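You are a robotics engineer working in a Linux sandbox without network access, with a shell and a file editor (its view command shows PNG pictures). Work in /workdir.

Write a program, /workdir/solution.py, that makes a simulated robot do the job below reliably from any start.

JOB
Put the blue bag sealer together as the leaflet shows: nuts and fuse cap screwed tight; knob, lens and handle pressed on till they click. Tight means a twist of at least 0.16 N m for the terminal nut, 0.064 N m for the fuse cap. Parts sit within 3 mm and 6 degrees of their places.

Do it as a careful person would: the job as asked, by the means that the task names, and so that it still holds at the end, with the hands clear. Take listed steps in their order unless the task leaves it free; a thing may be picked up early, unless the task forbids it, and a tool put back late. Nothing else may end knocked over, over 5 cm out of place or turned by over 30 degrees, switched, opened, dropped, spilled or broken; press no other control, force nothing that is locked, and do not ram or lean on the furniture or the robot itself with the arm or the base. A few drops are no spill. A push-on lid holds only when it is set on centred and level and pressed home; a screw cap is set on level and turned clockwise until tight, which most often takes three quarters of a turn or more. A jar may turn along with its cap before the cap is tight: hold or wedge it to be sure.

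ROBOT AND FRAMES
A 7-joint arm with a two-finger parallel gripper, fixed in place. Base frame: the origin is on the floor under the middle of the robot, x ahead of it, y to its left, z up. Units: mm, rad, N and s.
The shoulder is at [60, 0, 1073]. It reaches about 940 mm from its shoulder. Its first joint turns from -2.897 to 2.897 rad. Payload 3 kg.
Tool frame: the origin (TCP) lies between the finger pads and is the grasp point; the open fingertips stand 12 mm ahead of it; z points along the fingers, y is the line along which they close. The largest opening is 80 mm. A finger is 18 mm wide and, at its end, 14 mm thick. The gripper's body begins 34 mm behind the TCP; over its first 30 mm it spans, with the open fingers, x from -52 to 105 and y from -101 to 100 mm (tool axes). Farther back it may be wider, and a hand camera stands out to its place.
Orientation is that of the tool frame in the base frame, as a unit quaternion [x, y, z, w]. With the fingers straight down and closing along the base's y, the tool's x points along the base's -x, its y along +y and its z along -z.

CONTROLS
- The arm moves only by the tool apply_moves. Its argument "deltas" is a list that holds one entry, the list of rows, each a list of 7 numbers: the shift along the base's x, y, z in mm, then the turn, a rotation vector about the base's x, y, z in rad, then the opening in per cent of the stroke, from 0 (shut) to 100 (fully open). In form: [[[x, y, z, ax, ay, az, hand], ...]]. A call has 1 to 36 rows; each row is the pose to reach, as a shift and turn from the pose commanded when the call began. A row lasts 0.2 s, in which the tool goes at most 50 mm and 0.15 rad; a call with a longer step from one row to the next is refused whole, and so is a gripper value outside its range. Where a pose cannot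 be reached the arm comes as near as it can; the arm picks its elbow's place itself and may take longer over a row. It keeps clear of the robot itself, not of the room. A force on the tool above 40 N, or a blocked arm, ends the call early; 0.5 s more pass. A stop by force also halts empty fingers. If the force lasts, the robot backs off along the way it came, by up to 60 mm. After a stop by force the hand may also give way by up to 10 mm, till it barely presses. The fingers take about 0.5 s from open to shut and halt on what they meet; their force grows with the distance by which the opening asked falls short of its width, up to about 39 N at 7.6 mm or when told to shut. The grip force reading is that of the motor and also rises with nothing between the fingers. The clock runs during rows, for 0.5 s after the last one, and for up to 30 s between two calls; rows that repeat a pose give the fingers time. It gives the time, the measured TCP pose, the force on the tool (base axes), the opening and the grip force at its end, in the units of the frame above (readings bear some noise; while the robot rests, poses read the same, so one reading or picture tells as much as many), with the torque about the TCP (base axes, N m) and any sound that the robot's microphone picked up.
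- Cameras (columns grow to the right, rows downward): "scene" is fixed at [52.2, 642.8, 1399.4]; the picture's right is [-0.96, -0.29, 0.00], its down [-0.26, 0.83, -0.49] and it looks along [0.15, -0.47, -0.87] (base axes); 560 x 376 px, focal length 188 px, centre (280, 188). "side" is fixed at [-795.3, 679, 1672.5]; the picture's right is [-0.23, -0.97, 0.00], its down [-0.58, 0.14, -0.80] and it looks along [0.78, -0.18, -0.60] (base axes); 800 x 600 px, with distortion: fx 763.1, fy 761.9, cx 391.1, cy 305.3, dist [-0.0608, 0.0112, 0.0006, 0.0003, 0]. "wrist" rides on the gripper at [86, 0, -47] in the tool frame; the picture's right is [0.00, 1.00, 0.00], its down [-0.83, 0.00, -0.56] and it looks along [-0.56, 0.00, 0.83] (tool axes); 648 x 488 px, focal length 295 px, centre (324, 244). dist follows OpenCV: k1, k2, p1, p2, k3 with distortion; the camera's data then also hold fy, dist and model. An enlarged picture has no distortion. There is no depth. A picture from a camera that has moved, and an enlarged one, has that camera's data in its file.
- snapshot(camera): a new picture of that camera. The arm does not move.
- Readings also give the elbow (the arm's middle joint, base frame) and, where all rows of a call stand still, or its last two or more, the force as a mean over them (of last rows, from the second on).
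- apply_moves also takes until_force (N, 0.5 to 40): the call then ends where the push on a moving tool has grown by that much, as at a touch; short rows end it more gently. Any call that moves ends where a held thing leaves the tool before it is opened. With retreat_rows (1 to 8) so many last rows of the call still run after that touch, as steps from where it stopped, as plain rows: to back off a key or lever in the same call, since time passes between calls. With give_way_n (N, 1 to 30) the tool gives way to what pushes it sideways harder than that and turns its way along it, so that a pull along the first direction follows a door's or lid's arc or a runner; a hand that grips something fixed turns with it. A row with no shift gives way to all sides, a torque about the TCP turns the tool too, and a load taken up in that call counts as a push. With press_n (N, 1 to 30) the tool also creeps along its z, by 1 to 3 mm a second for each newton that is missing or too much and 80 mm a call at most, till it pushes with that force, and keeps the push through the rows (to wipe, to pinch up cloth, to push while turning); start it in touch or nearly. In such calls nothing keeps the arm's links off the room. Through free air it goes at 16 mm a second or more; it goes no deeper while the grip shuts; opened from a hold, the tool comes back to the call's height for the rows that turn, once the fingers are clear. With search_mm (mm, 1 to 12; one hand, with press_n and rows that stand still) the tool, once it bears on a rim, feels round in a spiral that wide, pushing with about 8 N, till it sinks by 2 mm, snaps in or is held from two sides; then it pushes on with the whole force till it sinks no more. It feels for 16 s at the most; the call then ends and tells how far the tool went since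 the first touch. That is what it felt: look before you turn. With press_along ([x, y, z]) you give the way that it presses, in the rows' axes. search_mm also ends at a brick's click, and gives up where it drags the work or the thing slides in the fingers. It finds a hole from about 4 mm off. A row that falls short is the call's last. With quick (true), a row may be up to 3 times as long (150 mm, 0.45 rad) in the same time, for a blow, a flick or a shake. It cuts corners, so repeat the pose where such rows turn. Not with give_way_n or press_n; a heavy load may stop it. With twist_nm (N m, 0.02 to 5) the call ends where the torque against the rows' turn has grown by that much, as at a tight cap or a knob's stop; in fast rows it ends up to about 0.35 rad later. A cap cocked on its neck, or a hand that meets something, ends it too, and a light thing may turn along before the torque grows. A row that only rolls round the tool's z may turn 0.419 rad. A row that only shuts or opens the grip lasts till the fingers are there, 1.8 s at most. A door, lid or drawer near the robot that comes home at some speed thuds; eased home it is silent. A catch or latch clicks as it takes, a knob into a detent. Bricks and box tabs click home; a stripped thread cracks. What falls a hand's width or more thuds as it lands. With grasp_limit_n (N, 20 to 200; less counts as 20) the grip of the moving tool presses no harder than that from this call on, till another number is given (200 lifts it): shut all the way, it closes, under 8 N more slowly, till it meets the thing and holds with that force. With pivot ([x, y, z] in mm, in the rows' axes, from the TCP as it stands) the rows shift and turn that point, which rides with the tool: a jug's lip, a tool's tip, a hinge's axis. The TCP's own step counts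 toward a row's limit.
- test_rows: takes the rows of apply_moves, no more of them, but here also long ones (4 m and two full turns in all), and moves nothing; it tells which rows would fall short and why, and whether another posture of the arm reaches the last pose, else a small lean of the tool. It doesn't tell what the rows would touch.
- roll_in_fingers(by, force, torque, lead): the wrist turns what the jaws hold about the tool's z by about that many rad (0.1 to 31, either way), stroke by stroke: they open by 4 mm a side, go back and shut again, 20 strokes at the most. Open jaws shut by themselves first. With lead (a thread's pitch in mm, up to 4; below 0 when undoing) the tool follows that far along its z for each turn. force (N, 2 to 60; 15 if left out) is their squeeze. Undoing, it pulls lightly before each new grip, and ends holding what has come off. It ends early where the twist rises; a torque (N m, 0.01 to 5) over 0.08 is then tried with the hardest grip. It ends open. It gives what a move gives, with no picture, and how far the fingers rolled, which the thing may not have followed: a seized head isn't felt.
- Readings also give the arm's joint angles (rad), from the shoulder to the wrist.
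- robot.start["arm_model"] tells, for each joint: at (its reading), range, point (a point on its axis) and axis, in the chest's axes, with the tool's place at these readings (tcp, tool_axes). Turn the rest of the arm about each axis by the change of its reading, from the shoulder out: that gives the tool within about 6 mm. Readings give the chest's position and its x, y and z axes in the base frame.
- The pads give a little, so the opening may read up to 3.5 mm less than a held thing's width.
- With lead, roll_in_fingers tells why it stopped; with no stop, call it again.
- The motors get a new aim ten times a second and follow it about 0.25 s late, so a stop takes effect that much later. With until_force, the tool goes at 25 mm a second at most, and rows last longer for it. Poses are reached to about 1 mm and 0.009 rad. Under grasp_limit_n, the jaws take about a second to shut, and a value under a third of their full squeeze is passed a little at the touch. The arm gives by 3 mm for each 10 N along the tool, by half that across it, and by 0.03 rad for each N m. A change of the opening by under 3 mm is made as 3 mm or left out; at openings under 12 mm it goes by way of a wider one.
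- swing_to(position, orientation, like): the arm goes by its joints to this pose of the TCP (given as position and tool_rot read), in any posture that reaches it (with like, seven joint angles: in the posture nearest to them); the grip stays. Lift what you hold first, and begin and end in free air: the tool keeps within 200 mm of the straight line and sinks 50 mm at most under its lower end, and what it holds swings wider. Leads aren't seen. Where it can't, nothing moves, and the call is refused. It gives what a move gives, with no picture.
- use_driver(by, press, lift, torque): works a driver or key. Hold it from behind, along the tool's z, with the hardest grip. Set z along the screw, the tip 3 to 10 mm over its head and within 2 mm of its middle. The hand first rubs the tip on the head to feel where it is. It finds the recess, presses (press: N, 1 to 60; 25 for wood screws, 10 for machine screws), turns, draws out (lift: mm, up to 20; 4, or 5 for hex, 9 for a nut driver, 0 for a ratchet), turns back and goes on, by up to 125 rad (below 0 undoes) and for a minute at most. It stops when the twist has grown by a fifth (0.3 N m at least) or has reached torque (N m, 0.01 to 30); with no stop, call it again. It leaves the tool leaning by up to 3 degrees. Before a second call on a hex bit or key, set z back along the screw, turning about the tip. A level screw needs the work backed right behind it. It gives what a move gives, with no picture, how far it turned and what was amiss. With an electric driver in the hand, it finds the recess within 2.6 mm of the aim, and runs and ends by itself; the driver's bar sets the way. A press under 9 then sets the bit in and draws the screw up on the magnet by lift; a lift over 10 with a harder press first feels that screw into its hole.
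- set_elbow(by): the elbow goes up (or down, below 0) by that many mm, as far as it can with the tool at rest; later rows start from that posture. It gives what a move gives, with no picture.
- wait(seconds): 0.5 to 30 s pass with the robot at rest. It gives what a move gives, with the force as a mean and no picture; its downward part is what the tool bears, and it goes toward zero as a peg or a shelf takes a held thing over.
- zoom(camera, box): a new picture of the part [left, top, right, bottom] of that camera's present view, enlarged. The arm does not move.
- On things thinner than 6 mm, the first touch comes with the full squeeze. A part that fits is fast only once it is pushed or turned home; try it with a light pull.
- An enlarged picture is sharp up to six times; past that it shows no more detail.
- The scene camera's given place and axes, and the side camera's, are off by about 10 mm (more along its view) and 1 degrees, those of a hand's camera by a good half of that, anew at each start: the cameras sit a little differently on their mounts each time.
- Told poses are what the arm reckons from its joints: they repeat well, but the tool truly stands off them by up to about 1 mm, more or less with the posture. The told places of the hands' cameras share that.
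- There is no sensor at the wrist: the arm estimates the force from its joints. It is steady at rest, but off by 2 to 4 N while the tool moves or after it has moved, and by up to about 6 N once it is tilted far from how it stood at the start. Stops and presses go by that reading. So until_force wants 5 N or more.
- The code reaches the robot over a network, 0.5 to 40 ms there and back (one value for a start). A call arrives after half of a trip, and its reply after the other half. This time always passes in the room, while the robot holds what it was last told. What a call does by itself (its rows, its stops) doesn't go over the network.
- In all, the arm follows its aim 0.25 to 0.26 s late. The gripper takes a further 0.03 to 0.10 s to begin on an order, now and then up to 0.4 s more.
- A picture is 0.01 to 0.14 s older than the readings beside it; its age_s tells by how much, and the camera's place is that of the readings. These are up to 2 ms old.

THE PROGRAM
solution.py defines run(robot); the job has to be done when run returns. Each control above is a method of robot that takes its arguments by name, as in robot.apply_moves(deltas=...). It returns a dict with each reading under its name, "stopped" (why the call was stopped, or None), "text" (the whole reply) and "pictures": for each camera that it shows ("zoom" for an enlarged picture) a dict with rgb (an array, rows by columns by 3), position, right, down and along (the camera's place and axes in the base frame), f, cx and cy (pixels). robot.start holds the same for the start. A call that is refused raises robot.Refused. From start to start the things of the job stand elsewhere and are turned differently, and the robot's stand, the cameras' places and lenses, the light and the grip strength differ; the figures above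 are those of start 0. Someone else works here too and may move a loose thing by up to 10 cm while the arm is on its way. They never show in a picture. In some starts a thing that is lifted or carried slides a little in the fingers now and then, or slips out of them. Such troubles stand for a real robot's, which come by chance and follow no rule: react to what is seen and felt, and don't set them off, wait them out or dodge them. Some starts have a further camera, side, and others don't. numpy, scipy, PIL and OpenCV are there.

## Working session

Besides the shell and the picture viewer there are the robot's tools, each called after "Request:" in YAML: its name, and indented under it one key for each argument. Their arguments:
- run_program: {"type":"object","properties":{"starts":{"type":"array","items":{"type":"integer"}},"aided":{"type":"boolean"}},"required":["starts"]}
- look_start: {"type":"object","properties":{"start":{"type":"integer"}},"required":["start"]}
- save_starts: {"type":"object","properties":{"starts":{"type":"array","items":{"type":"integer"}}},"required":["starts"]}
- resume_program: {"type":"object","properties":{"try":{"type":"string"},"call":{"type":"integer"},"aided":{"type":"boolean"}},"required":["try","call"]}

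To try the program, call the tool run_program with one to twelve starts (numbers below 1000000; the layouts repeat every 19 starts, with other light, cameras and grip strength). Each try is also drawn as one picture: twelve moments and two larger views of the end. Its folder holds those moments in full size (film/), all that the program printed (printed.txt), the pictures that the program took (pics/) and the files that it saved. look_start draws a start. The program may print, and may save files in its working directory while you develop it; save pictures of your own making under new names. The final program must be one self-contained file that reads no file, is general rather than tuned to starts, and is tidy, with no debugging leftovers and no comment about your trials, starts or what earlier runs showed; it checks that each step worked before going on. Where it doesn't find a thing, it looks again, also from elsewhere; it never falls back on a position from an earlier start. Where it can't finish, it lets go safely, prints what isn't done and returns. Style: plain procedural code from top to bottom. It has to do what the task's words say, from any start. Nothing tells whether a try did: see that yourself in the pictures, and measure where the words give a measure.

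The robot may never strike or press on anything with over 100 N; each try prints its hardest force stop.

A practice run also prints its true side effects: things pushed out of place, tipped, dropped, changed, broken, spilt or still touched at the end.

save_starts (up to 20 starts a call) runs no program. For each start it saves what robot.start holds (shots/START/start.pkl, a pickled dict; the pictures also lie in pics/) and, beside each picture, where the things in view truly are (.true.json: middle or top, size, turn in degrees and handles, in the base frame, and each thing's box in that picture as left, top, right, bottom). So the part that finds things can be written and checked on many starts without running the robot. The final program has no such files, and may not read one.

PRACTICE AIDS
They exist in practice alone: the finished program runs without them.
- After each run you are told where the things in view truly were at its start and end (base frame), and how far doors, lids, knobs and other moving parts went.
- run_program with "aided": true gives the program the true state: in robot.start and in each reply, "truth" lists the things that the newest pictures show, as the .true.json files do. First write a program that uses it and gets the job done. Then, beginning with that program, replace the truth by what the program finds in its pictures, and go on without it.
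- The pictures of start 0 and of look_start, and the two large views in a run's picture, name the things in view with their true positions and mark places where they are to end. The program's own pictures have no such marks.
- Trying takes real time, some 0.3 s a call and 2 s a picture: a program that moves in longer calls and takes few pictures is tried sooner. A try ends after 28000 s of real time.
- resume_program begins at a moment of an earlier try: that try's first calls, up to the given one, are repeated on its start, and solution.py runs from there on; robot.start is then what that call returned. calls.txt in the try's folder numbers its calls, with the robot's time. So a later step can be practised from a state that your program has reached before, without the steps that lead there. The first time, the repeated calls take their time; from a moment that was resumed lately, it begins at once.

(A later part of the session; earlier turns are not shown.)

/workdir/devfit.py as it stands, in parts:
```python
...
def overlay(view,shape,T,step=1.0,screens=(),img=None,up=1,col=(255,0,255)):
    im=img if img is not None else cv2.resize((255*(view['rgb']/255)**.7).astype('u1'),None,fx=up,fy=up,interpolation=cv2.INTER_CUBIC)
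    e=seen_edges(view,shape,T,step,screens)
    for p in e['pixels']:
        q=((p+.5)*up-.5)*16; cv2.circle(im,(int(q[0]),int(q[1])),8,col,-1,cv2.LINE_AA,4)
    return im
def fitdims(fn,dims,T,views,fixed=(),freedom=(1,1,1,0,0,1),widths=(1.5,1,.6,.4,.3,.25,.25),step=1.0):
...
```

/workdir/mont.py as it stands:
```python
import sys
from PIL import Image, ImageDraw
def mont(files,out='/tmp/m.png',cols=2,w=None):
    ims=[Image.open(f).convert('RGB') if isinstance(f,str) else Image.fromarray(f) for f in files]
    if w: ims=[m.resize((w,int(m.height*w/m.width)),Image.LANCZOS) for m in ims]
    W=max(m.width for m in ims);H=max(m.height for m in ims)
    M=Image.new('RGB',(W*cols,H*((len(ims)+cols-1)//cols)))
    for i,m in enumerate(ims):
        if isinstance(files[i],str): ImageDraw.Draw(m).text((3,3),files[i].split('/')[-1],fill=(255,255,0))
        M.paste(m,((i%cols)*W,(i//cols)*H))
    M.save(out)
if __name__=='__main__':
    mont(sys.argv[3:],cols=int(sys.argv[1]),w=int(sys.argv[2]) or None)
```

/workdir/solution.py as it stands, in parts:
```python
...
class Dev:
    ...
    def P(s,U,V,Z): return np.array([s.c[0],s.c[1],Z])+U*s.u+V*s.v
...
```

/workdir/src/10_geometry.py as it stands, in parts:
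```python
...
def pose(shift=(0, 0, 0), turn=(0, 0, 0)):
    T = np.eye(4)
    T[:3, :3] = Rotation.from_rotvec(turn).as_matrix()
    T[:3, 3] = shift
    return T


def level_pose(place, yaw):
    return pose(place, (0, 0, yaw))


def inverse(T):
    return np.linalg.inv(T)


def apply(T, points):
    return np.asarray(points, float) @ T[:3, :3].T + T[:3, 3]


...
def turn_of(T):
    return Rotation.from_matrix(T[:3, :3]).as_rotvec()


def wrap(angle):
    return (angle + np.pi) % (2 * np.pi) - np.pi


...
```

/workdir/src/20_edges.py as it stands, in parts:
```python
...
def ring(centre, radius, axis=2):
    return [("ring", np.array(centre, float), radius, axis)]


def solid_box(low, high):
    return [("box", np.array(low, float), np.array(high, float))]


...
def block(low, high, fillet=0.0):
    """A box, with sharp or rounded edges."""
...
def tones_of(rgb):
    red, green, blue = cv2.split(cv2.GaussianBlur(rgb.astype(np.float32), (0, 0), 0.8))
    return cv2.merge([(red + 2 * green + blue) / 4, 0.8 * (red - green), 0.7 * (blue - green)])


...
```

View /tmp/m.png

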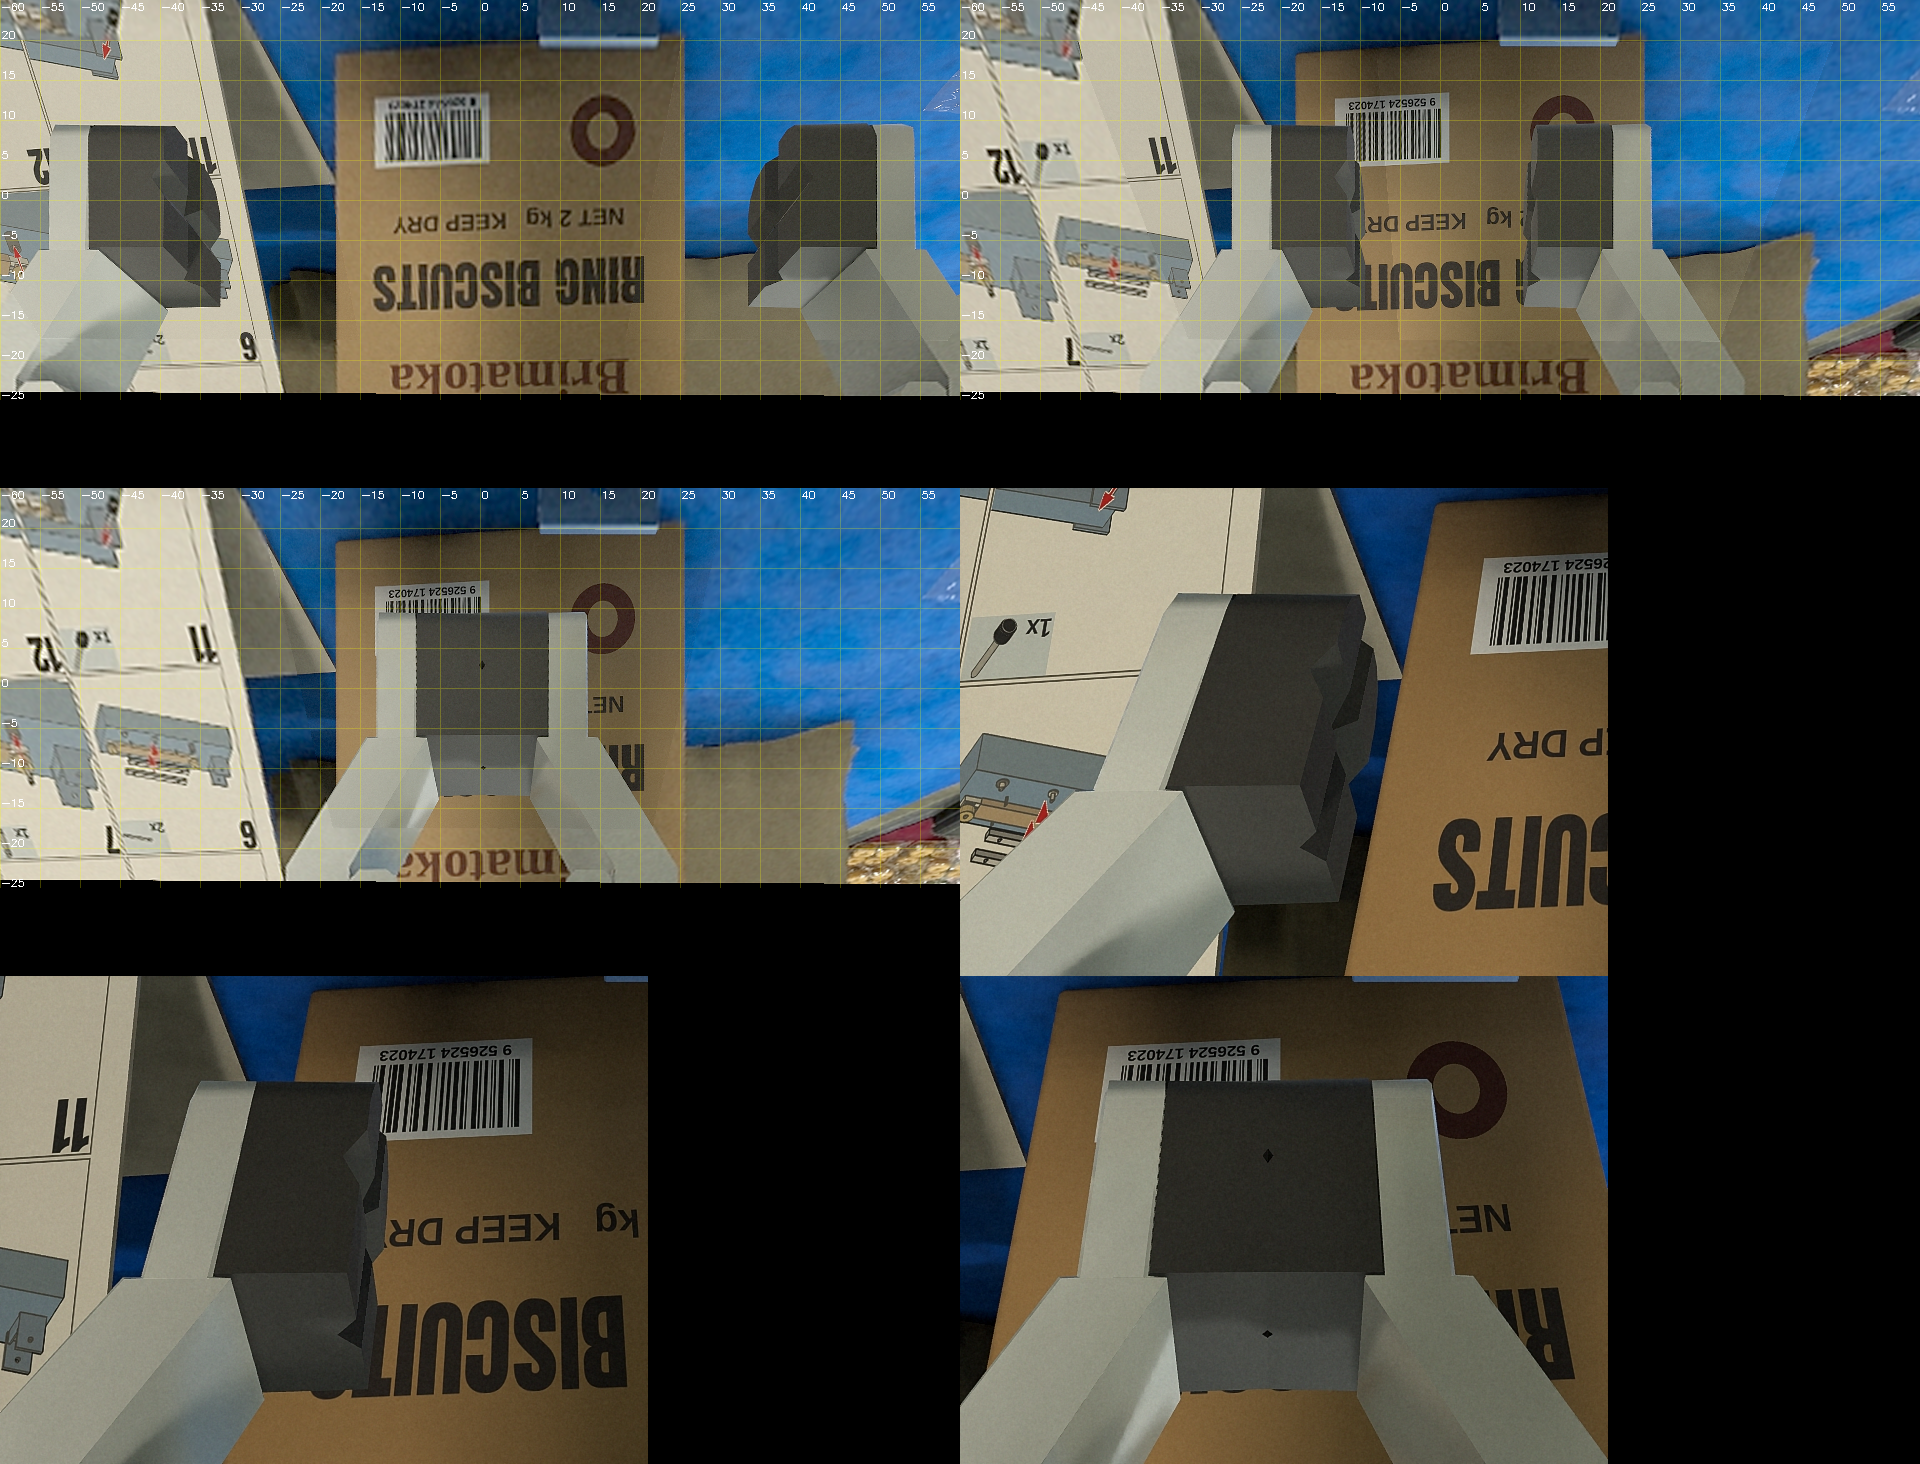

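```bash
cd /workdir
cat > src/30_shapes.py <<'E'

# ---------------------------------------------------------------- the sealer's parts
# The case's frame: x from the hinge to the free end, y from the controls to the back, z up from the counter.
# Every part has its origin in the middle of its underside; the hinge pin in the middle of its head.

DECK = 60.0
STRIP_Y = 12.0
STUD_X = (-75.0, 145.0)
STRIP_X = 35.0
RAIL_Y = (STRIP_Y + 21.5, STRIP_Y - 21.5)
CONTROL_Y = -36.0
FUSE_X, TIMER_X, LAMP_X = -60.0, 35.0, 115.0
HINGE_X, HINGE_Z = -138.0, 96.0
TAB_X = 109.8


def case_shape():
    shape = block((-165, -52.5, 5), (165, 52.5, DECK + 0.2), 4.2)
    for x in STUD_X:
        shape += rod((x, STRIP_Y, DECK), 2.8, 20, bevel=(0.8, 0.8))
    for x in (STRIP_X - 60, STRIP_X + 60):
        for y in RAIL_Y:
            shape += rod((x, y, DECK), 1.95, 12.1, bevel=(0.8, 0.8))
    shape += rod((FUSE_X, CONTROL_Y, DECK + 0.2), 7.5, 18) + ring((FUSE_X, CONTROL_Y, DECK + 18.2), 4.5)
    shape += ring((TIMER_X, CONTROL_Y, DECK + 2.2), 7) + rod((TIMER_X, CONTROL_Y, DECK + 2.2), 2.9, 10.9, bevel=(0.8, 0.8))
    shape += ring((LAMP_X, CONTROL_Y, DECK + 1.1), 9.1) + rod((LAMP_X, CONTROL_Y, DECK + 1.1), 4, 8.8, bevel=(1, 1))
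    for y in (STRIP_Y - 22.7, STRIP_Y + 18.9):
        shape += block((HINGE_X - 19.9, y, DECK + 0.2), (HINGE_X + 19.9, y + 3.8, 110))
        shape += ring((HINGE_X, y, HINGE_Z), 3.75, 1)
    return shape + solid_box((HINGE_X - 18, STRIP_Y - 19, DECK), (HINGE_X + 18, STRIP_Y + 19, 82))


def drilled_strip(length, width, height, pitch, bore):
    return (block((-length / 2, -width / 2, 0), (length / 2, width / 2, height))
            + ring((-pitch / 2, 0, height), bore / 2) + ring((pitch / 2, 0, height), bore / 2))


def element_shape():
    shape = block((-102, -3, 0), (102, 3, 1))
    for x in (-110, 110):
        shape += block((x - 8, -8, 0), (x + 8, 8, 1)) + ring((x, 0, 1), 3.5)
    return shape


def arm_shape():
    return (block((-149.8, -17.9, 0), (-126.2, 17.9, 35)) + block((-126.2, -18, 15), (150, 18, 35), 2.3)
            + ring((HINGE_X, -17.9, 25), 3.6, 1) + ring((HINGE_X, 17.9, 25), 3.6, 1)
            + rod_free_tab() + solid_box((-57, -5.5, 0), (126, 5.5, 15)))


def rod_free_tab():
    return block((TAB_X - 12, -6, 35), (TAB_X + 12, 6, 42.7))


SHAPES = {
    "case": case_shape(),
    "bar": drilled_strip(240, 22, 8, 220, 7.2),
    "element": element_shape(),
    "nut": rod((0, 0, 3), 11.55, 10) + ring((0, 0, 13), 3.3),
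    "cover": block((-95, -14.2, 0), (95, 14.2, 9.7)),
    "rail": drilled_strip(159.8, 13, 9, 120, 5.6),
    "fuse": rod((0, 0, 0), 3.1, 32, bevel=(0.5, 0.5)) + ring((0, 0, 26.3), 3.1) + ring((0, 0, 5.7), 3.1),
    "cap": rod((0, 0, 0), 11.65, 26.9, bevel=(1.15, 2.5)),
    "knob": rod((0, 0, 0), 12.5, 17, bevel=(1.5, 5)),
    "lens": rod((0, 0, 0), 8.5, 13.2, bevel=(1.0, 3.5)),
    "arm": arm_shape(),
    "pin": (ring((0, -7.5, 0), 6.5, 1) + rod((0, -5.2, 0), 8, 12.7, 1) + rod((0, 7.5, 0), 3, 56, 1, bevel=(1.6, 3.7))),
    "handle": block((-36.1, -23, 0), (36.1, 23, 14.2)) + block((-36.1, -23.2, 9), (36.1, 23.2, 19.4), 5),
}


def finger_shape(width):
    shape = []
    for side in (-1, 1):
        for inner, outer, half, back, front in ((0.3, 14.5, 9.8, -7, 11.5), (5, 20, 11, -20, -6), (10, 30, 12, -45, -16)):
            y = sorted((side * (width / 2 + inner), side * (width / 2 + outer)))
            shape += solid_box((-half, y[0], back), (half, y[1], front))
    return shape

E
cat > src/40_robot.py <<'E'

# ---------------------------------------------------------------- moving the arm
# "job" is a dict with the robot, its last reading, the pose and opening it was last told, and what is known so far.

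SHOULDER = np.array([60.0, 0.0, 1073.0])
STROKE = 80.0
FINGERTIP = 12.0


class Trouble(Exception):
    """A step did not work out."""


def hand_pose(place, heading, pitch=0.0):
    """Fingers down, with the camera looking along the heading; pitch turns the camera's view downward."""
    return level_pose(place, heading) @ pose(turn=(0, np.pi + pitch, 0))


def heading_of(T):
    return np.arctan2(-T[0, 1], T[1, 1])


def azimuth_of(place):
    return np.arctan2(place[1] - SHOULDER[1], place[0] - SHOULDER[0])


def wrist_angle(T):
    """The hand's heading against the arm's, counted from the middle of the last joint's range."""
    return wrap(heading_of(T) - azimuth_of(T[:3, 3]) - np.pi / 4)


def tool_pose(job):
    T = pose(job["reading"]["position"])
    T[:3, :3] = Rotation.from_quat(job["reading"]["tool_rot"]).as_matrix()
    return T


def path_between(start, end, pace, turn_pace):
    """Poses from start to end, turning the way round that the wrist can go."""
    shift = end[:3, 3] - start[:3, 3]
    spin = wrist_angle(end) - wrist_angle(start) + wrap(azimuth_of(end[:3, 3]) - azimuth_of(start[:3, 3]))
    lean = turn_of(inverse(start) @ level_pose((0, 0, 0), -spin) @ end)
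    count = max(1, int(np.ceil(max(np.linalg.norm(shift) / pace, np.hypot(spin, np.linalg.norm(lean)) / turn_pace))))
    poses = []
    for share in np.arange(1, count + 1) / count:
        T = level_pose((0, 0, 0), share * spin) @ start @ pose(turn=share * lean)
        T[:3, 3] = start[:3, 3] + share * shift
        poses.append(T)
    return poses


def move(job, *targets, pace=40.0, turn_pace=0.14, rest=1, **options):
    """Goes through the target poses at the pace (mm a row). Returns whether it got there without a stop."""
    poses = []
    for target in targets:
        poses += path_between(poses[-1] if poses else job["aim"], target, pace, turn_pace)
    poses += [poses[-1] if poses else job["aim"]] * rest
    while poses:
        rows = []
        for T in poses[:36]:
            turn = turn_of(T @ inverse(job["aim"]))
            if np.linalg.norm(turn) > 2.8:
                break
            rows.append([float(value) for value in (*(T[:3, 3] - job["aim"][:3, 3]), *turn, job["opening"])])
        job["reading"] = job["robot"].apply_moves(deltas=[rows], **options)
        if job["reading"]["stopped"]:
            job["aim"] = tool_pose(job)
            return False
        job["aim"], poses = poses[len(rows) - 1], poses[len(rows):]
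    return True


def shifted(T, shift):
    return pose(shift) @ T


def set_opening(job, width, rest=3, **options):
    """Opens or shuts the fingers to the width in mm; returns the width they come to."""
    job["opening"] = float(np.clip(100 * width / STROKE, 0, 100))
    move(job, rest=rest, **options)
    return job["reading"]["width"]


# ---------------------------------------------------------------- the hand camera

def told_camera(picture):
    T = pose(picture["position"])
    T[:3, :3] = Rotation.from_matrix(np.c_[picture["right"], picture["down"], picture["along"]]).as_matrix()
    return T


def take_view(job, box=None):
    """A picture from the hand camera, whole or enlarged, with all that is needed to measure in it."""
    if box is None:
        picture = job["robot"].snapshot(camera="wrist")["pictures"]["wrist"]
    else:
        picture = job["robot"].zoom(camera="wrist", box=[int(round(value)) for value in box])["pictures"]["zoom"]
    told = told_camera(picture)
    tool = told @ inverse(job["told_mount"])
    return {"rgb": picture["rgb"], "tones": tones_of(picture["rgb"]), "f": picture["f"],
            "centre": np.array([picture["cx"], picture["cy"]]) - 0.5, "told": told, "tool": tool,
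            "camera": told @ job["mount_error"], "screens": [(finger_shape(job["reading"]["width"]), tool)]}


def camera_mount(job):
    return job["told_mount"] @ job["mount_error"]


def viewpoint(job, target, heading, pitch, distance):
    """The hand's pose from which the camera looks straight at the target."""
    T = hand_pose((0, 0, 0), heading, pitch)
    camera = T @ camera_mount(job)
    return shifted(T, target - camera[:3, 3] - distance * camera[:3, 2])


def new_job(robot):
    job = {"robot": robot, "reading": robot.start, "opening": 100.0, "mount_error": np.eye(4)}
    job["aim"] = tool_pose(job)
    job["lens"] = robot.start["pictures"]["wrist"]
    job["told_mount"] = inverse(job["aim"]) @ told_camera(job["lens"])
    return job

E
cat > build.sh <<'E'
#!/bin/bash
# usage: build.sh [dev file]  -> solution.py
cd /workdir; cat $(ls src/*.py | sort) "$@" > solution.py; python3 -m py_compile solution.py
E
chmod +x build.sh; mkdir -p dev; cat > dev/survey.py <<'E'
import pickle
def run(robot):
    job=new_job(robot); log=[]
    tr=robot.start['truth']; tr=tr['things'] if isinstance(tr,dict) else tr
    C=[t for t in tr if t['name']=='blue sealer case'][0]; a=np.radians(C['yaw'])
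    case=level_pose((*C['centre'][:2],702),a); P=lambda *x: apply(case,x); h=np.pi/2
    def shot(tag,box=None):
        v=take_view(job,box); v['tag']=tag; del v['tones']; v['read']=tool_pose(job); v['width']=job['reading']['width']; log.append(v)
    def go(*T):
        if not move(job,*T): print('STOP',job['reading']['stopped'])
        e=np.linalg.norm(tool_pose(job)[:3,3]-T[-1][:3,3])
        if e>2: print('short',len(log),e)
    az=azimuth_of(job['aim'][:3,3])
    for k,b in enumerate((az,az-np.sign(az)*.3)):
        go(hand_pose(SHOULDER+(380*np.cos(b),380*np.sin(b),-30),b)); shot('h%d'%k)
    go(hand_pose(P(0,-120,280),a+h))
    for tag,tgt,he,pi,di in (('c0',P(0,-70,0),a+h,0,290),('c1',P(0,-80,0),a+h,.45,280),('c2',P(0,-60,0),a+h,-.35,340),('c3',P(0,-90,0),a+.3,0.1,290),
        ('k0',P(300,-80,0),a+.3,.25,280),('k1',P(310,-90,0),a+h,.3,270),('k2',P(310,-60,0),a+2*h-.3,0.1,290),('c4',P(0,-90,0),a+2*h,0.1,290),
        ('s0',P(-360,-70,0),a+2*h,.25,300),('s1',P(-360,-70,0),a+h,.2,290)):
        go(viewpoint(job,tgt,he,pi,di)); shot(tag)
    set_opening(job,0,5); shot('f',(243,320,405,442))
    z=robot.start['pictures'].get('side')
    pickle.dump(dict(views=log,case=case,told_mount=job['told_mount'],truth=tr),open('log.pkl','wb'))
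E
./build.sh dev/survey.py
```

```text
(no output)
```

Request:
run_program:
  starts: [20,22,29,34,35,37]
  aided: true

```text
start 20: the program ran to its end; ended at 32 s after 27 calls; force stops 0; side effects: none; picture: runs/005_start20/film.png
truly, at the start (base frame, mm): blue sealer case middle [519.0, 445.0, 757.0], turned -45.0 degrees; insulating bar middle [171.0, 577.0, 718.0], turned -49.0 degrees; heating element middle [203.0, 604.0, 715.0], turned -49.0 degrees; clamp rail middle [269.0, 662.0, 718.0], turned -49.0 degrees; clamp rail middle [299.0, 688.0, 718.0], turned -49.0 degrees; strip cover middle [236.0, 633.0, 719.0], turned -49.0 degrees; ceramic fuse middle [681.0, 91.0, 722.0], turned -42.0 degrees; blue pressure arm middle [429.0, 342.0, 724.0], turned -48.0 degrees; hinge pin middle [765.0, 183.0, 720.0], turned -42.0 degrees; terminal nut middle [712.0, 103.0, 712.0], turned 72.0 degrees; terminal nut middle [652.0, 107.0, 712.0], turned 161.0 degrees; fuse cap middle [633.0, 230.0, 719.0], turned 14.0 degrees; timer knob middle [671.0, 178.0, 714.0], turned -42.0 degrees; lamp lens middle [821.0, 164.0, 709.0], turned 154.0 degrees; arm handle middle [694.0, 258.0, 716.0], turned -42.0 degrees; strip tray middle [234.0, 632.0, 708.0], turned -49.0 degrees
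truly, at the end (base frame, mm): blue sealer case middle [519.0, 445.0, 757.0], turned -45.0 degrees; insulating bar middle [171.0, 577.0, 718.0], turned -49.0 degrees; heating element middle [203.0, 604.0, 715.0], turned -49.0 degrees; clamp rail middle [269.0, 662.0, 718.0], turned -49.0 degrees; clamp rail middle [299.0, 688.0, 718.0], turned -49.0 degrees; strip cover middle [236.0, 633.0, 719.0], turned -49.0 degrees; ceramic fuse middle [681.0, 91.0, 722.0], turned -42.0 degrees; blue pressure arm middle [429.0, 342.0, 724.0], turned -48.0 degrees; hinge pin middle [765.0, 183.0, 720.0], turned -42.0 degrees; terminal nut middle [712.0, 103.0, 712.0], turned 72.0 degrees; terminal nut middle [652.0, 107.0, 712.0], turned 161.0 degrees; fuse cap middle [633.0, 230.0, 719.0], turned 14.0 degrees; timer knob middle [671.0, 178.0, 714.0], turned -42.0 degrees; lamp lens middle [821.0, 164.0, 709.0], turned 154.0 degrees; arm handle middle [694.0, 258.0, 716.0], turned -42.0 degrees; strip tray middle [234.0, 632.0, 708.0], turned -49.0 degrees

start 22: the program ran to its end; ended at 33 s after 27 calls; force stops 0; side effects: none; picture: runs/005_start22/film.png
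truly, at the start (base frame, mm): blue sealer case middle [489.0, 492.0, 757.0], turned -46.0 degrees; insulating bar middle [129.0, 640.0, 718.0], turned -44.0 degrees; heating element middle [158.0, 670.0, 715.0], turned -44.0 degrees; clamp rail middle [220.0, 733.0, 718.0], turned -44.0 degrees; clamp rail middle [247.0, 762.0, 718.0], turned -44.0 degrees; strip cover middle [189.0, 701.0, 719.0], turned -44.0 degrees; blue pressure arm middle [360.0, 430.0, 724.0], turned -52.0 degrees; hinge pin middle [741.0, 228.0, 720.0], turned -46.0 degrees; terminal nut middle [560.0, 229.0, 712.0], turned -46.0 degrees; terminal nut middle [690.0, 183.0, 712.0], turned -23.0 degrees; fuse cap middle [602.0, 299.0, 719.0], turned 146.0 degrees; timer knob middle [641.0, 212.0, 714.0], turned 114.0 degrees; lamp lens middle [503.0, 242.0, 709.0], turned -147.0 degrees; arm handle middle [675.0, 307.0, 716.0], turned -46.0 degrees; strip tray middle [188.0, 700.0, 708.0], turned -44.0 degrees
truly, at the end (base frame, mm): blue sealer case middle [489.0, 492.0, 757.0], turned -46.0 degrees; insulating bar middle [129.0, 640.0, 718.0], turned -44.0 degrees; heating element middle [158.0, 670.0, 715.0], turned -44.0 degrees; clamp rail middle [220.0, 733.0, 718.0], turned -44.0 degrees; clamp rail middle [247.0, 762.0, 718.0], turned -44.0 degrees; strip cover middle [189.0, 701.0, 719.0], turned -44.0 degrees; blue pressure arm middle [360.0, 430.0, 724.0], turned -52.0 degrees; hinge pin middle [741.0, 228.0, 720.0], turned -46.0 degrees; terminal nut middle [560.0, 229.0, 712.0], turned -46.0 degrees; terminal nut middle [690.0, 183.0, 712.0], turned -23.0 degrees; fuse cap middle [602.0, 299.0, 719.0], turned 146.0 degrees; timer knob middle [641.0, 212.0, 714.0], turned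 114.0 degrees; lamp lens middle [503.0, 242.0, 709.0], turned -147.0 degrees; arm handle middle [675.0, 307.0, 716.0], turned -46.0 degrees; strip tray middle [188.0, 700.0, 708.0], turned -44.0 degrees; crumpled film bag middle [329.0, 919.0, 710.0], its own corners [[338.0, 852.0, 710.0], [393.0, 896.0, 711.0], [323.0, 982.0, 709.0], [269.0, 938.0, 709.0]], 100% lying open

start 29: the program ran to its end; ended at 31 s after 27 calls; force stops 0; side effects: none; picture: runs/005_start29/film.png
truly, at the start (base frame, mm): blue sealer case middle [412.0, 410.0, 757.0], turned -45.0 degrees; insulating bar middle [85.0, 552.0, 718.0], turned -45.0 degrees; heating element middle [115.0, 582.0, 715.0], turned -45.0 degrees; clamp rail middle [177.0, 644.0, 718.0], turned -45.0 degrees; clamp rail middle [206.0, 673.0, 718.0], turned -45.0 degrees; strip cover middle [146.0, 613.0, 719.0], turned -45.0 degrees; ceramic fuse middle [569.0, 61.0, 722.0], turned -46.0 degrees; blue pressure arm middle [297.0, 313.0, 724.0], turned 119.0 degrees; hinge pin middle [659.0, 147.0, 720.0], turned -46.0 degrees; terminal nut middle [407.0, 149.0, 708.0], turned -76.0 degrees; terminal nut middle [482.0, 133.0, 712.0], turned 110.0 degrees; fuse cap middle [525.0, 70.0, 719.0], turned 9.0 degrees; timer knob middle [535.0, 152.0, 714.0], turned 132.0 degrees; lamp lens middle [590.0, 130.0, 713.0], turned 72.0 degrees; arm handle middle [593.0, 226.0, 716.0], turned -46.0 degrees; knob tray middle [578.0, 153.0, 712.0], turned -46.0 degrees
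truly, at the end (base frame, mm): blue sealer case middle [412.0, 410.0, 757.0], turned -45.0 degrees; insulating bar middle [85.0, 552.0, 718.0], turned -45.0 degrees; heating element middle [115.0, 582.0, 715.0], turned -45.0 degrees; clamp rail middle [177.0, 644.0, 718.0], turned -45.0 degrees; clamp rail middle [206.0, 673.0, 718.0], turned -45.0 degrees; strip cover middle [146.0, 613.0, 719.0], turned -45.0 degrees; blue pressure arm middle [297.0, 313.0, 724.0], turned 119.0 degrees; hinge pin middle [659.0, 147.0, 720.0], turned -46.0 degrees; terminal nut middle [407.0, 149.0, 708.0], turned -76.0 degrees; terminal nut middle [482.0, 133.0, 712.0], turned 110.0 degrees; fuse cap middle [525.0, 70.0, 719.0], turned 9.0 degrees; timer knob middle [535.0, 152.0, 714.0], turned 132.0 degrees; lamp lens middle [590.0, 130.0, 713.0], turned 72.0 degrees; arm handle middle [593.0, 226.0, 716.0], turned -46.0 degrees; strip tray middle [145.0, 612.0, 708.0], turned -45.0 degrees; crumpled film bag middle [258.0, 849.0, 710.0], its own corners [[268.0, 781.0, 710.0], [322.0, 825.0, 711.0], [252.0, 911.0, 709.0], [198.0, 867.0, 709.0]], 100% lying open
short 4 7.446910756553156
short 5 7.361284115589775
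short 6 6.6148507114762465
short 7 7.880919130169236
short 8 7.038984209145328
short 9 6.988389689941747
short 10 7.0688582012877035
short 11 7.646472648248936

start 34: the program ran to its end; ended at 33 s after 27 calls; force stops 0; side effects: none; picture: runs/005_start34/film.png
truly, at the start (base frame, mm): blue sealer case middle [393.0, 467.0, 757.0], turned -51.0 degrees; insulating bar middle [61.0, 637.0, 718.0], turned -48.0 degrees; heating element middle [93.0, 665.0, 715.0], turned -48.0 degrees; clamp rail middle [158.0, 723.0, 718.0], turned -48.0 degrees; clamp rail middle [188.0, 750.0, 718.0], turned -48.0 degrees; strip cover middle [126.0, 694.0, 719.0], turned -48.0 degrees; ceramic fuse middle [610.0, 112.0, 722.0], turned -37.0 degrees; blue pressure arm middle [278.0, 401.0, 724.0], turned -41.0 degrees; hinge pin middle [686.0, 211.0, 720.0], turned -37.0 degrees; terminal nut middle [529.0, 245.0, 712.0], turned 105.0 degrees; terminal nut middle [649.0, 161.0, 712.0], turned 136.0 degrees; fuse cap middle [600.0, 334.0, 719.0], turned 48.0 degrees; timer knob middle [570.0, 191.0, 714.0], turned 141.0 degrees; lamp lens middle [601.0, 143.0, 713.0], turned 61.0 degrees; arm handle middle [638.0, 253.0, 716.0], turned -41.0 degrees; knob tray middle [605.0, 204.0, 712.0], turned -37.0 degrees
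truly, at the end (base frame, mm): blue sealer case middle [393.0, 467.0, 757.0], turned -51.0 degrees; insulating bar middle [61.0, 637.0, 718.0], turned -48.0 degrees; heating element middle [93.0, 665.0, 715.0], turned -48.0 degrees; clamp rail middle [158.0, 723.0, 718.0], turned -48.0 degrees; clamp rail middle [188.0, 750.0, 718.0], turned -48.0 degrees; strip cover middle [126.0, 694.0, 719.0], turned -48.0 degrees; blue pressure arm middle [278.0, 401.0, 724.0], turned -41.0 degrees; hinge pin middle [686.0, 211.0, 720.0], turned -37.0 degrees; terminal nut middle [529.0, 245.0, 712.0], turned 105.0 degrees; terminal nut middle [649.0, 161.0, 712.0], turned 136.0 degrees; fuse cap middle [600.0, 334.0, 719.0], turned 48.0 degrees; timer knob middle [570.0, 191.0, 714.0], turned 141.0 degrees; lamp lens middle [601.0, 143.0, 713.0], turned 61.0 degrees; arm handle middle [638.0, 253.0, 716.0], turned -41.0 degrees; strip tray middle [124.0, 693.0, 708.0], turned -48.0 degrees; crumpled film bag middle [258.0, 919.0, 710.0], its own corners [[267.0, 852.0, 710.0], [321.0, 896.0, 711.0], [252.0, 982.0, 709.0], [198.0, 938.0, 709.0]], 100% lying open

start 35: the program ran to its end; ended at 32 s after 27 calls; force stops 0; side effects: none; picture: runs/005_start35/film.png
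truly, at the start (base frame, mm): blue sealer case middle [736.0, 37.0, 757.0], turned -91.0 degrees; insulating bar middle [589.0, 418.0, 718.0], turned -97.0 degrees; heating element middle [631.0, 413.0, 715.0], turned -97.0 degrees; clamp rail middle [718.0, 403.0, 718.0], turned -97.0 degrees; clamp rail middle [757.0, 398.0, 718.0], turned -97.0 degrees; strip cover middle [674.0, 408.0, 719.0], turned -97.0 degrees; ceramic fuse middle [608.0, -339.0, 722.0], turned -87.0 degrees; blue pressure arm middle [589.0, 73.0, 724.0], turned -92.0 degrees; hinge pin middle [733.0, -333.0, 720.0], turned -87.0 degrees; terminal nut middle [649.0, -291.0, 712.0], turned 20.0 degrees; terminal nut middle [623.0, -159.0, 708.0], turned -157.0 degrees; fuse cap middle [673.0, -230.0, 719.0], turned 6.0 degrees; timer knob middle [745.0, -290.0, 714.0], turned -177.0 degrees; lamp lens middle [579.0, -299.0, 713.0], turned 123.0 degrees; arm handle middle [735.0, -230.0, 716.0], turned -87.0 degrees
truly, at the end (base frame, mm): blue sealer case middle [736.0, 37.0, 757.0], turned -91.0 degrees; insulating bar middle [589.0, 418.0, 718.0], turned -97.0 degrees; heating element middle [631.0, 413.0, 715.0], turned -97.0 degrees; clamp rail middle [718.0, 403.0, 718.0], turned -97.0 degrees; clamp rail middle [757.0, 398.0, 718.0], turned -97.0 degrees; strip cover middle [674.0, 408.0, 719.0], turned -97.0 degrees; ceramic fuse middle [608.0, -339.0, 722.0], turned -87.0 degrees; blue pressure arm middle [589.0, 73.0, 724.0], turned -92.0 degrees; hinge pin middle [733.0, -333.0, 720.0], turned -87.0 degrees; terminal nut middle [649.0, -291.0, 712.0], turned 20.0 degrees; terminal nut middle [623.0, -159.0, 708.0], turned -157.0 degrees; fuse cap middle [673.0, -230.0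, 719.0], turned 6.0 degrees; timer knob middle [745.0, -290.0, 714.0], turned -177.0 degrees; lamp lens middle [579.0, -299.0, 713.0], turned 123.0 degrees; arm handle middle [735.0, -230.0, 716.0], turned -87.0 degrees; strip tray middle [672.0, 408.0, 708.0], turned -97.0 degrees

start 37: the program ran to its end; ended at 32 s after 27 calls; force stops 0; side effects: none; picture: runs/005_start37/film.png
truly, at the start (base frame, mm): blue sealer case middle [528.0, -160.0, 757.0], turned -89.0 degrees; insulating bar middle [383.0, 239.0, 718.0], turned -95.0 degrees; heating element middle [425.0, 235.0, 715.0], turned -95.0 degrees; clamp rail middle [512.0, 228.0, 718.0], turned -95.0 degrees; clamp rail middle [552.0, 225.0, 718.0], turned -95.0 degrees; strip cover middle [469.0, 232.0, 719.0], turned -95.0 degrees; blue pressure arm middle [416.0, -112.0, 724.0], turned -96.0 degrees; hinge pin middle [517.0, -553.0, 720.0], turned -87.0 degrees; terminal nut middle [370.0, -488.0, 712.0], turned 54.0 degrees; terminal nut middle [450.0, -559.0, 712.0], turned 28.0 degrees; fuse cap middle [371.0, -427.0, 719.0], turned 164.0 degrees; timer knob middle [455.0, -501.0, 714.0], turned 130.0 degrees; lamp lens middle [360.0, -565.0, 713.0], turned -148.0 degrees; arm handle middle [520.0, -450.0, 716.0], turned -87.0 degrees; strip tray middle [467.0, 232.0, 708.0], turned -95.0 degrees; serving spoon middle [786.0, -48.0, 982.0], turned 41.0 degrees
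truly, at the end (base frame, mm): blue sealer case middle [528.0, -160.0, 757.0], turned -89.0 degrees; insulating bar middle [383.0, 239.0, 718.0], turned -95.0 degrees; heating element middle [425.0, 235.0, 715.0], turned -95.0 degrees; clamp rail middle [512.0, 228.0, 718.0], turned -95.0 degrees; clamp rail middle [552.0, 225.0, 718.0], turned -95.0 degrees; strip cover middle [469.0, 232.0, 719.0], turned -95.0 degrees; blue pressure arm middle [416.0, -112.0, 724.0], turned -96.0 degrees; hinge pin middle [517.0, -553.0, 720.0], turned -87.0 degrees; terminal nut middle [370.0, -488.0, 712.0], turned 54.0 degrees; terminal nut middle [450.0, -559.0, 712.0], turned 28.0 degrees; fuse cap middle [371.0, -427.0, 719.0], turned 164.0 degrees; timer knob middle [455.0, -501.0, 714.0], turned 130.0 degrees; lamp lens middle [360.0, -565.0, 713.0], turned -148.0 degrees; arm handle middle [520.0, -450.0, 716.0], turned -87.0 degrees; strip tray middle [467.0, 232.0, 708.0], turned -95.0 degrees; crumpled film bag middle [733.0, 267.0, 710.0], its own corners [[692.0, 213.0, 710.0], [761.0, 206.0, 711.0], [773.0, 316.0, 709.0], [703.0, 323.0, 709.0]], 100% lying open
short 4 19.507650274763815
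short 5 20.273879626275516
short 6 19.392248453342763
short 7 20.52559412996369
short 8 20.038505446841352
short 9 20.41385937162012
short 10 20.25786608566275
short 11 20.415149545828054
```

```bash
ls /workdir/runs
```

```text
002_start6
003_start0
004_start0
005_start20
005_start22
005_start29
005_start34
005_start35
005_start37
```

```bash
cd /workdir
python3 -c "
import pickle,glob
from mont import mont
ims=[]
for d in sorted(glob.glob('runs/005_*')):
    L={v['tag']:v for v in pickle.load(open(d+'/log.pkl','rb'))['views']}
    ims+=[L[t]['rgb'] for t in('h0','c1','k1','s0')]
mont(ims,cols=4,w=486)
"
```

```text
(no output)
```

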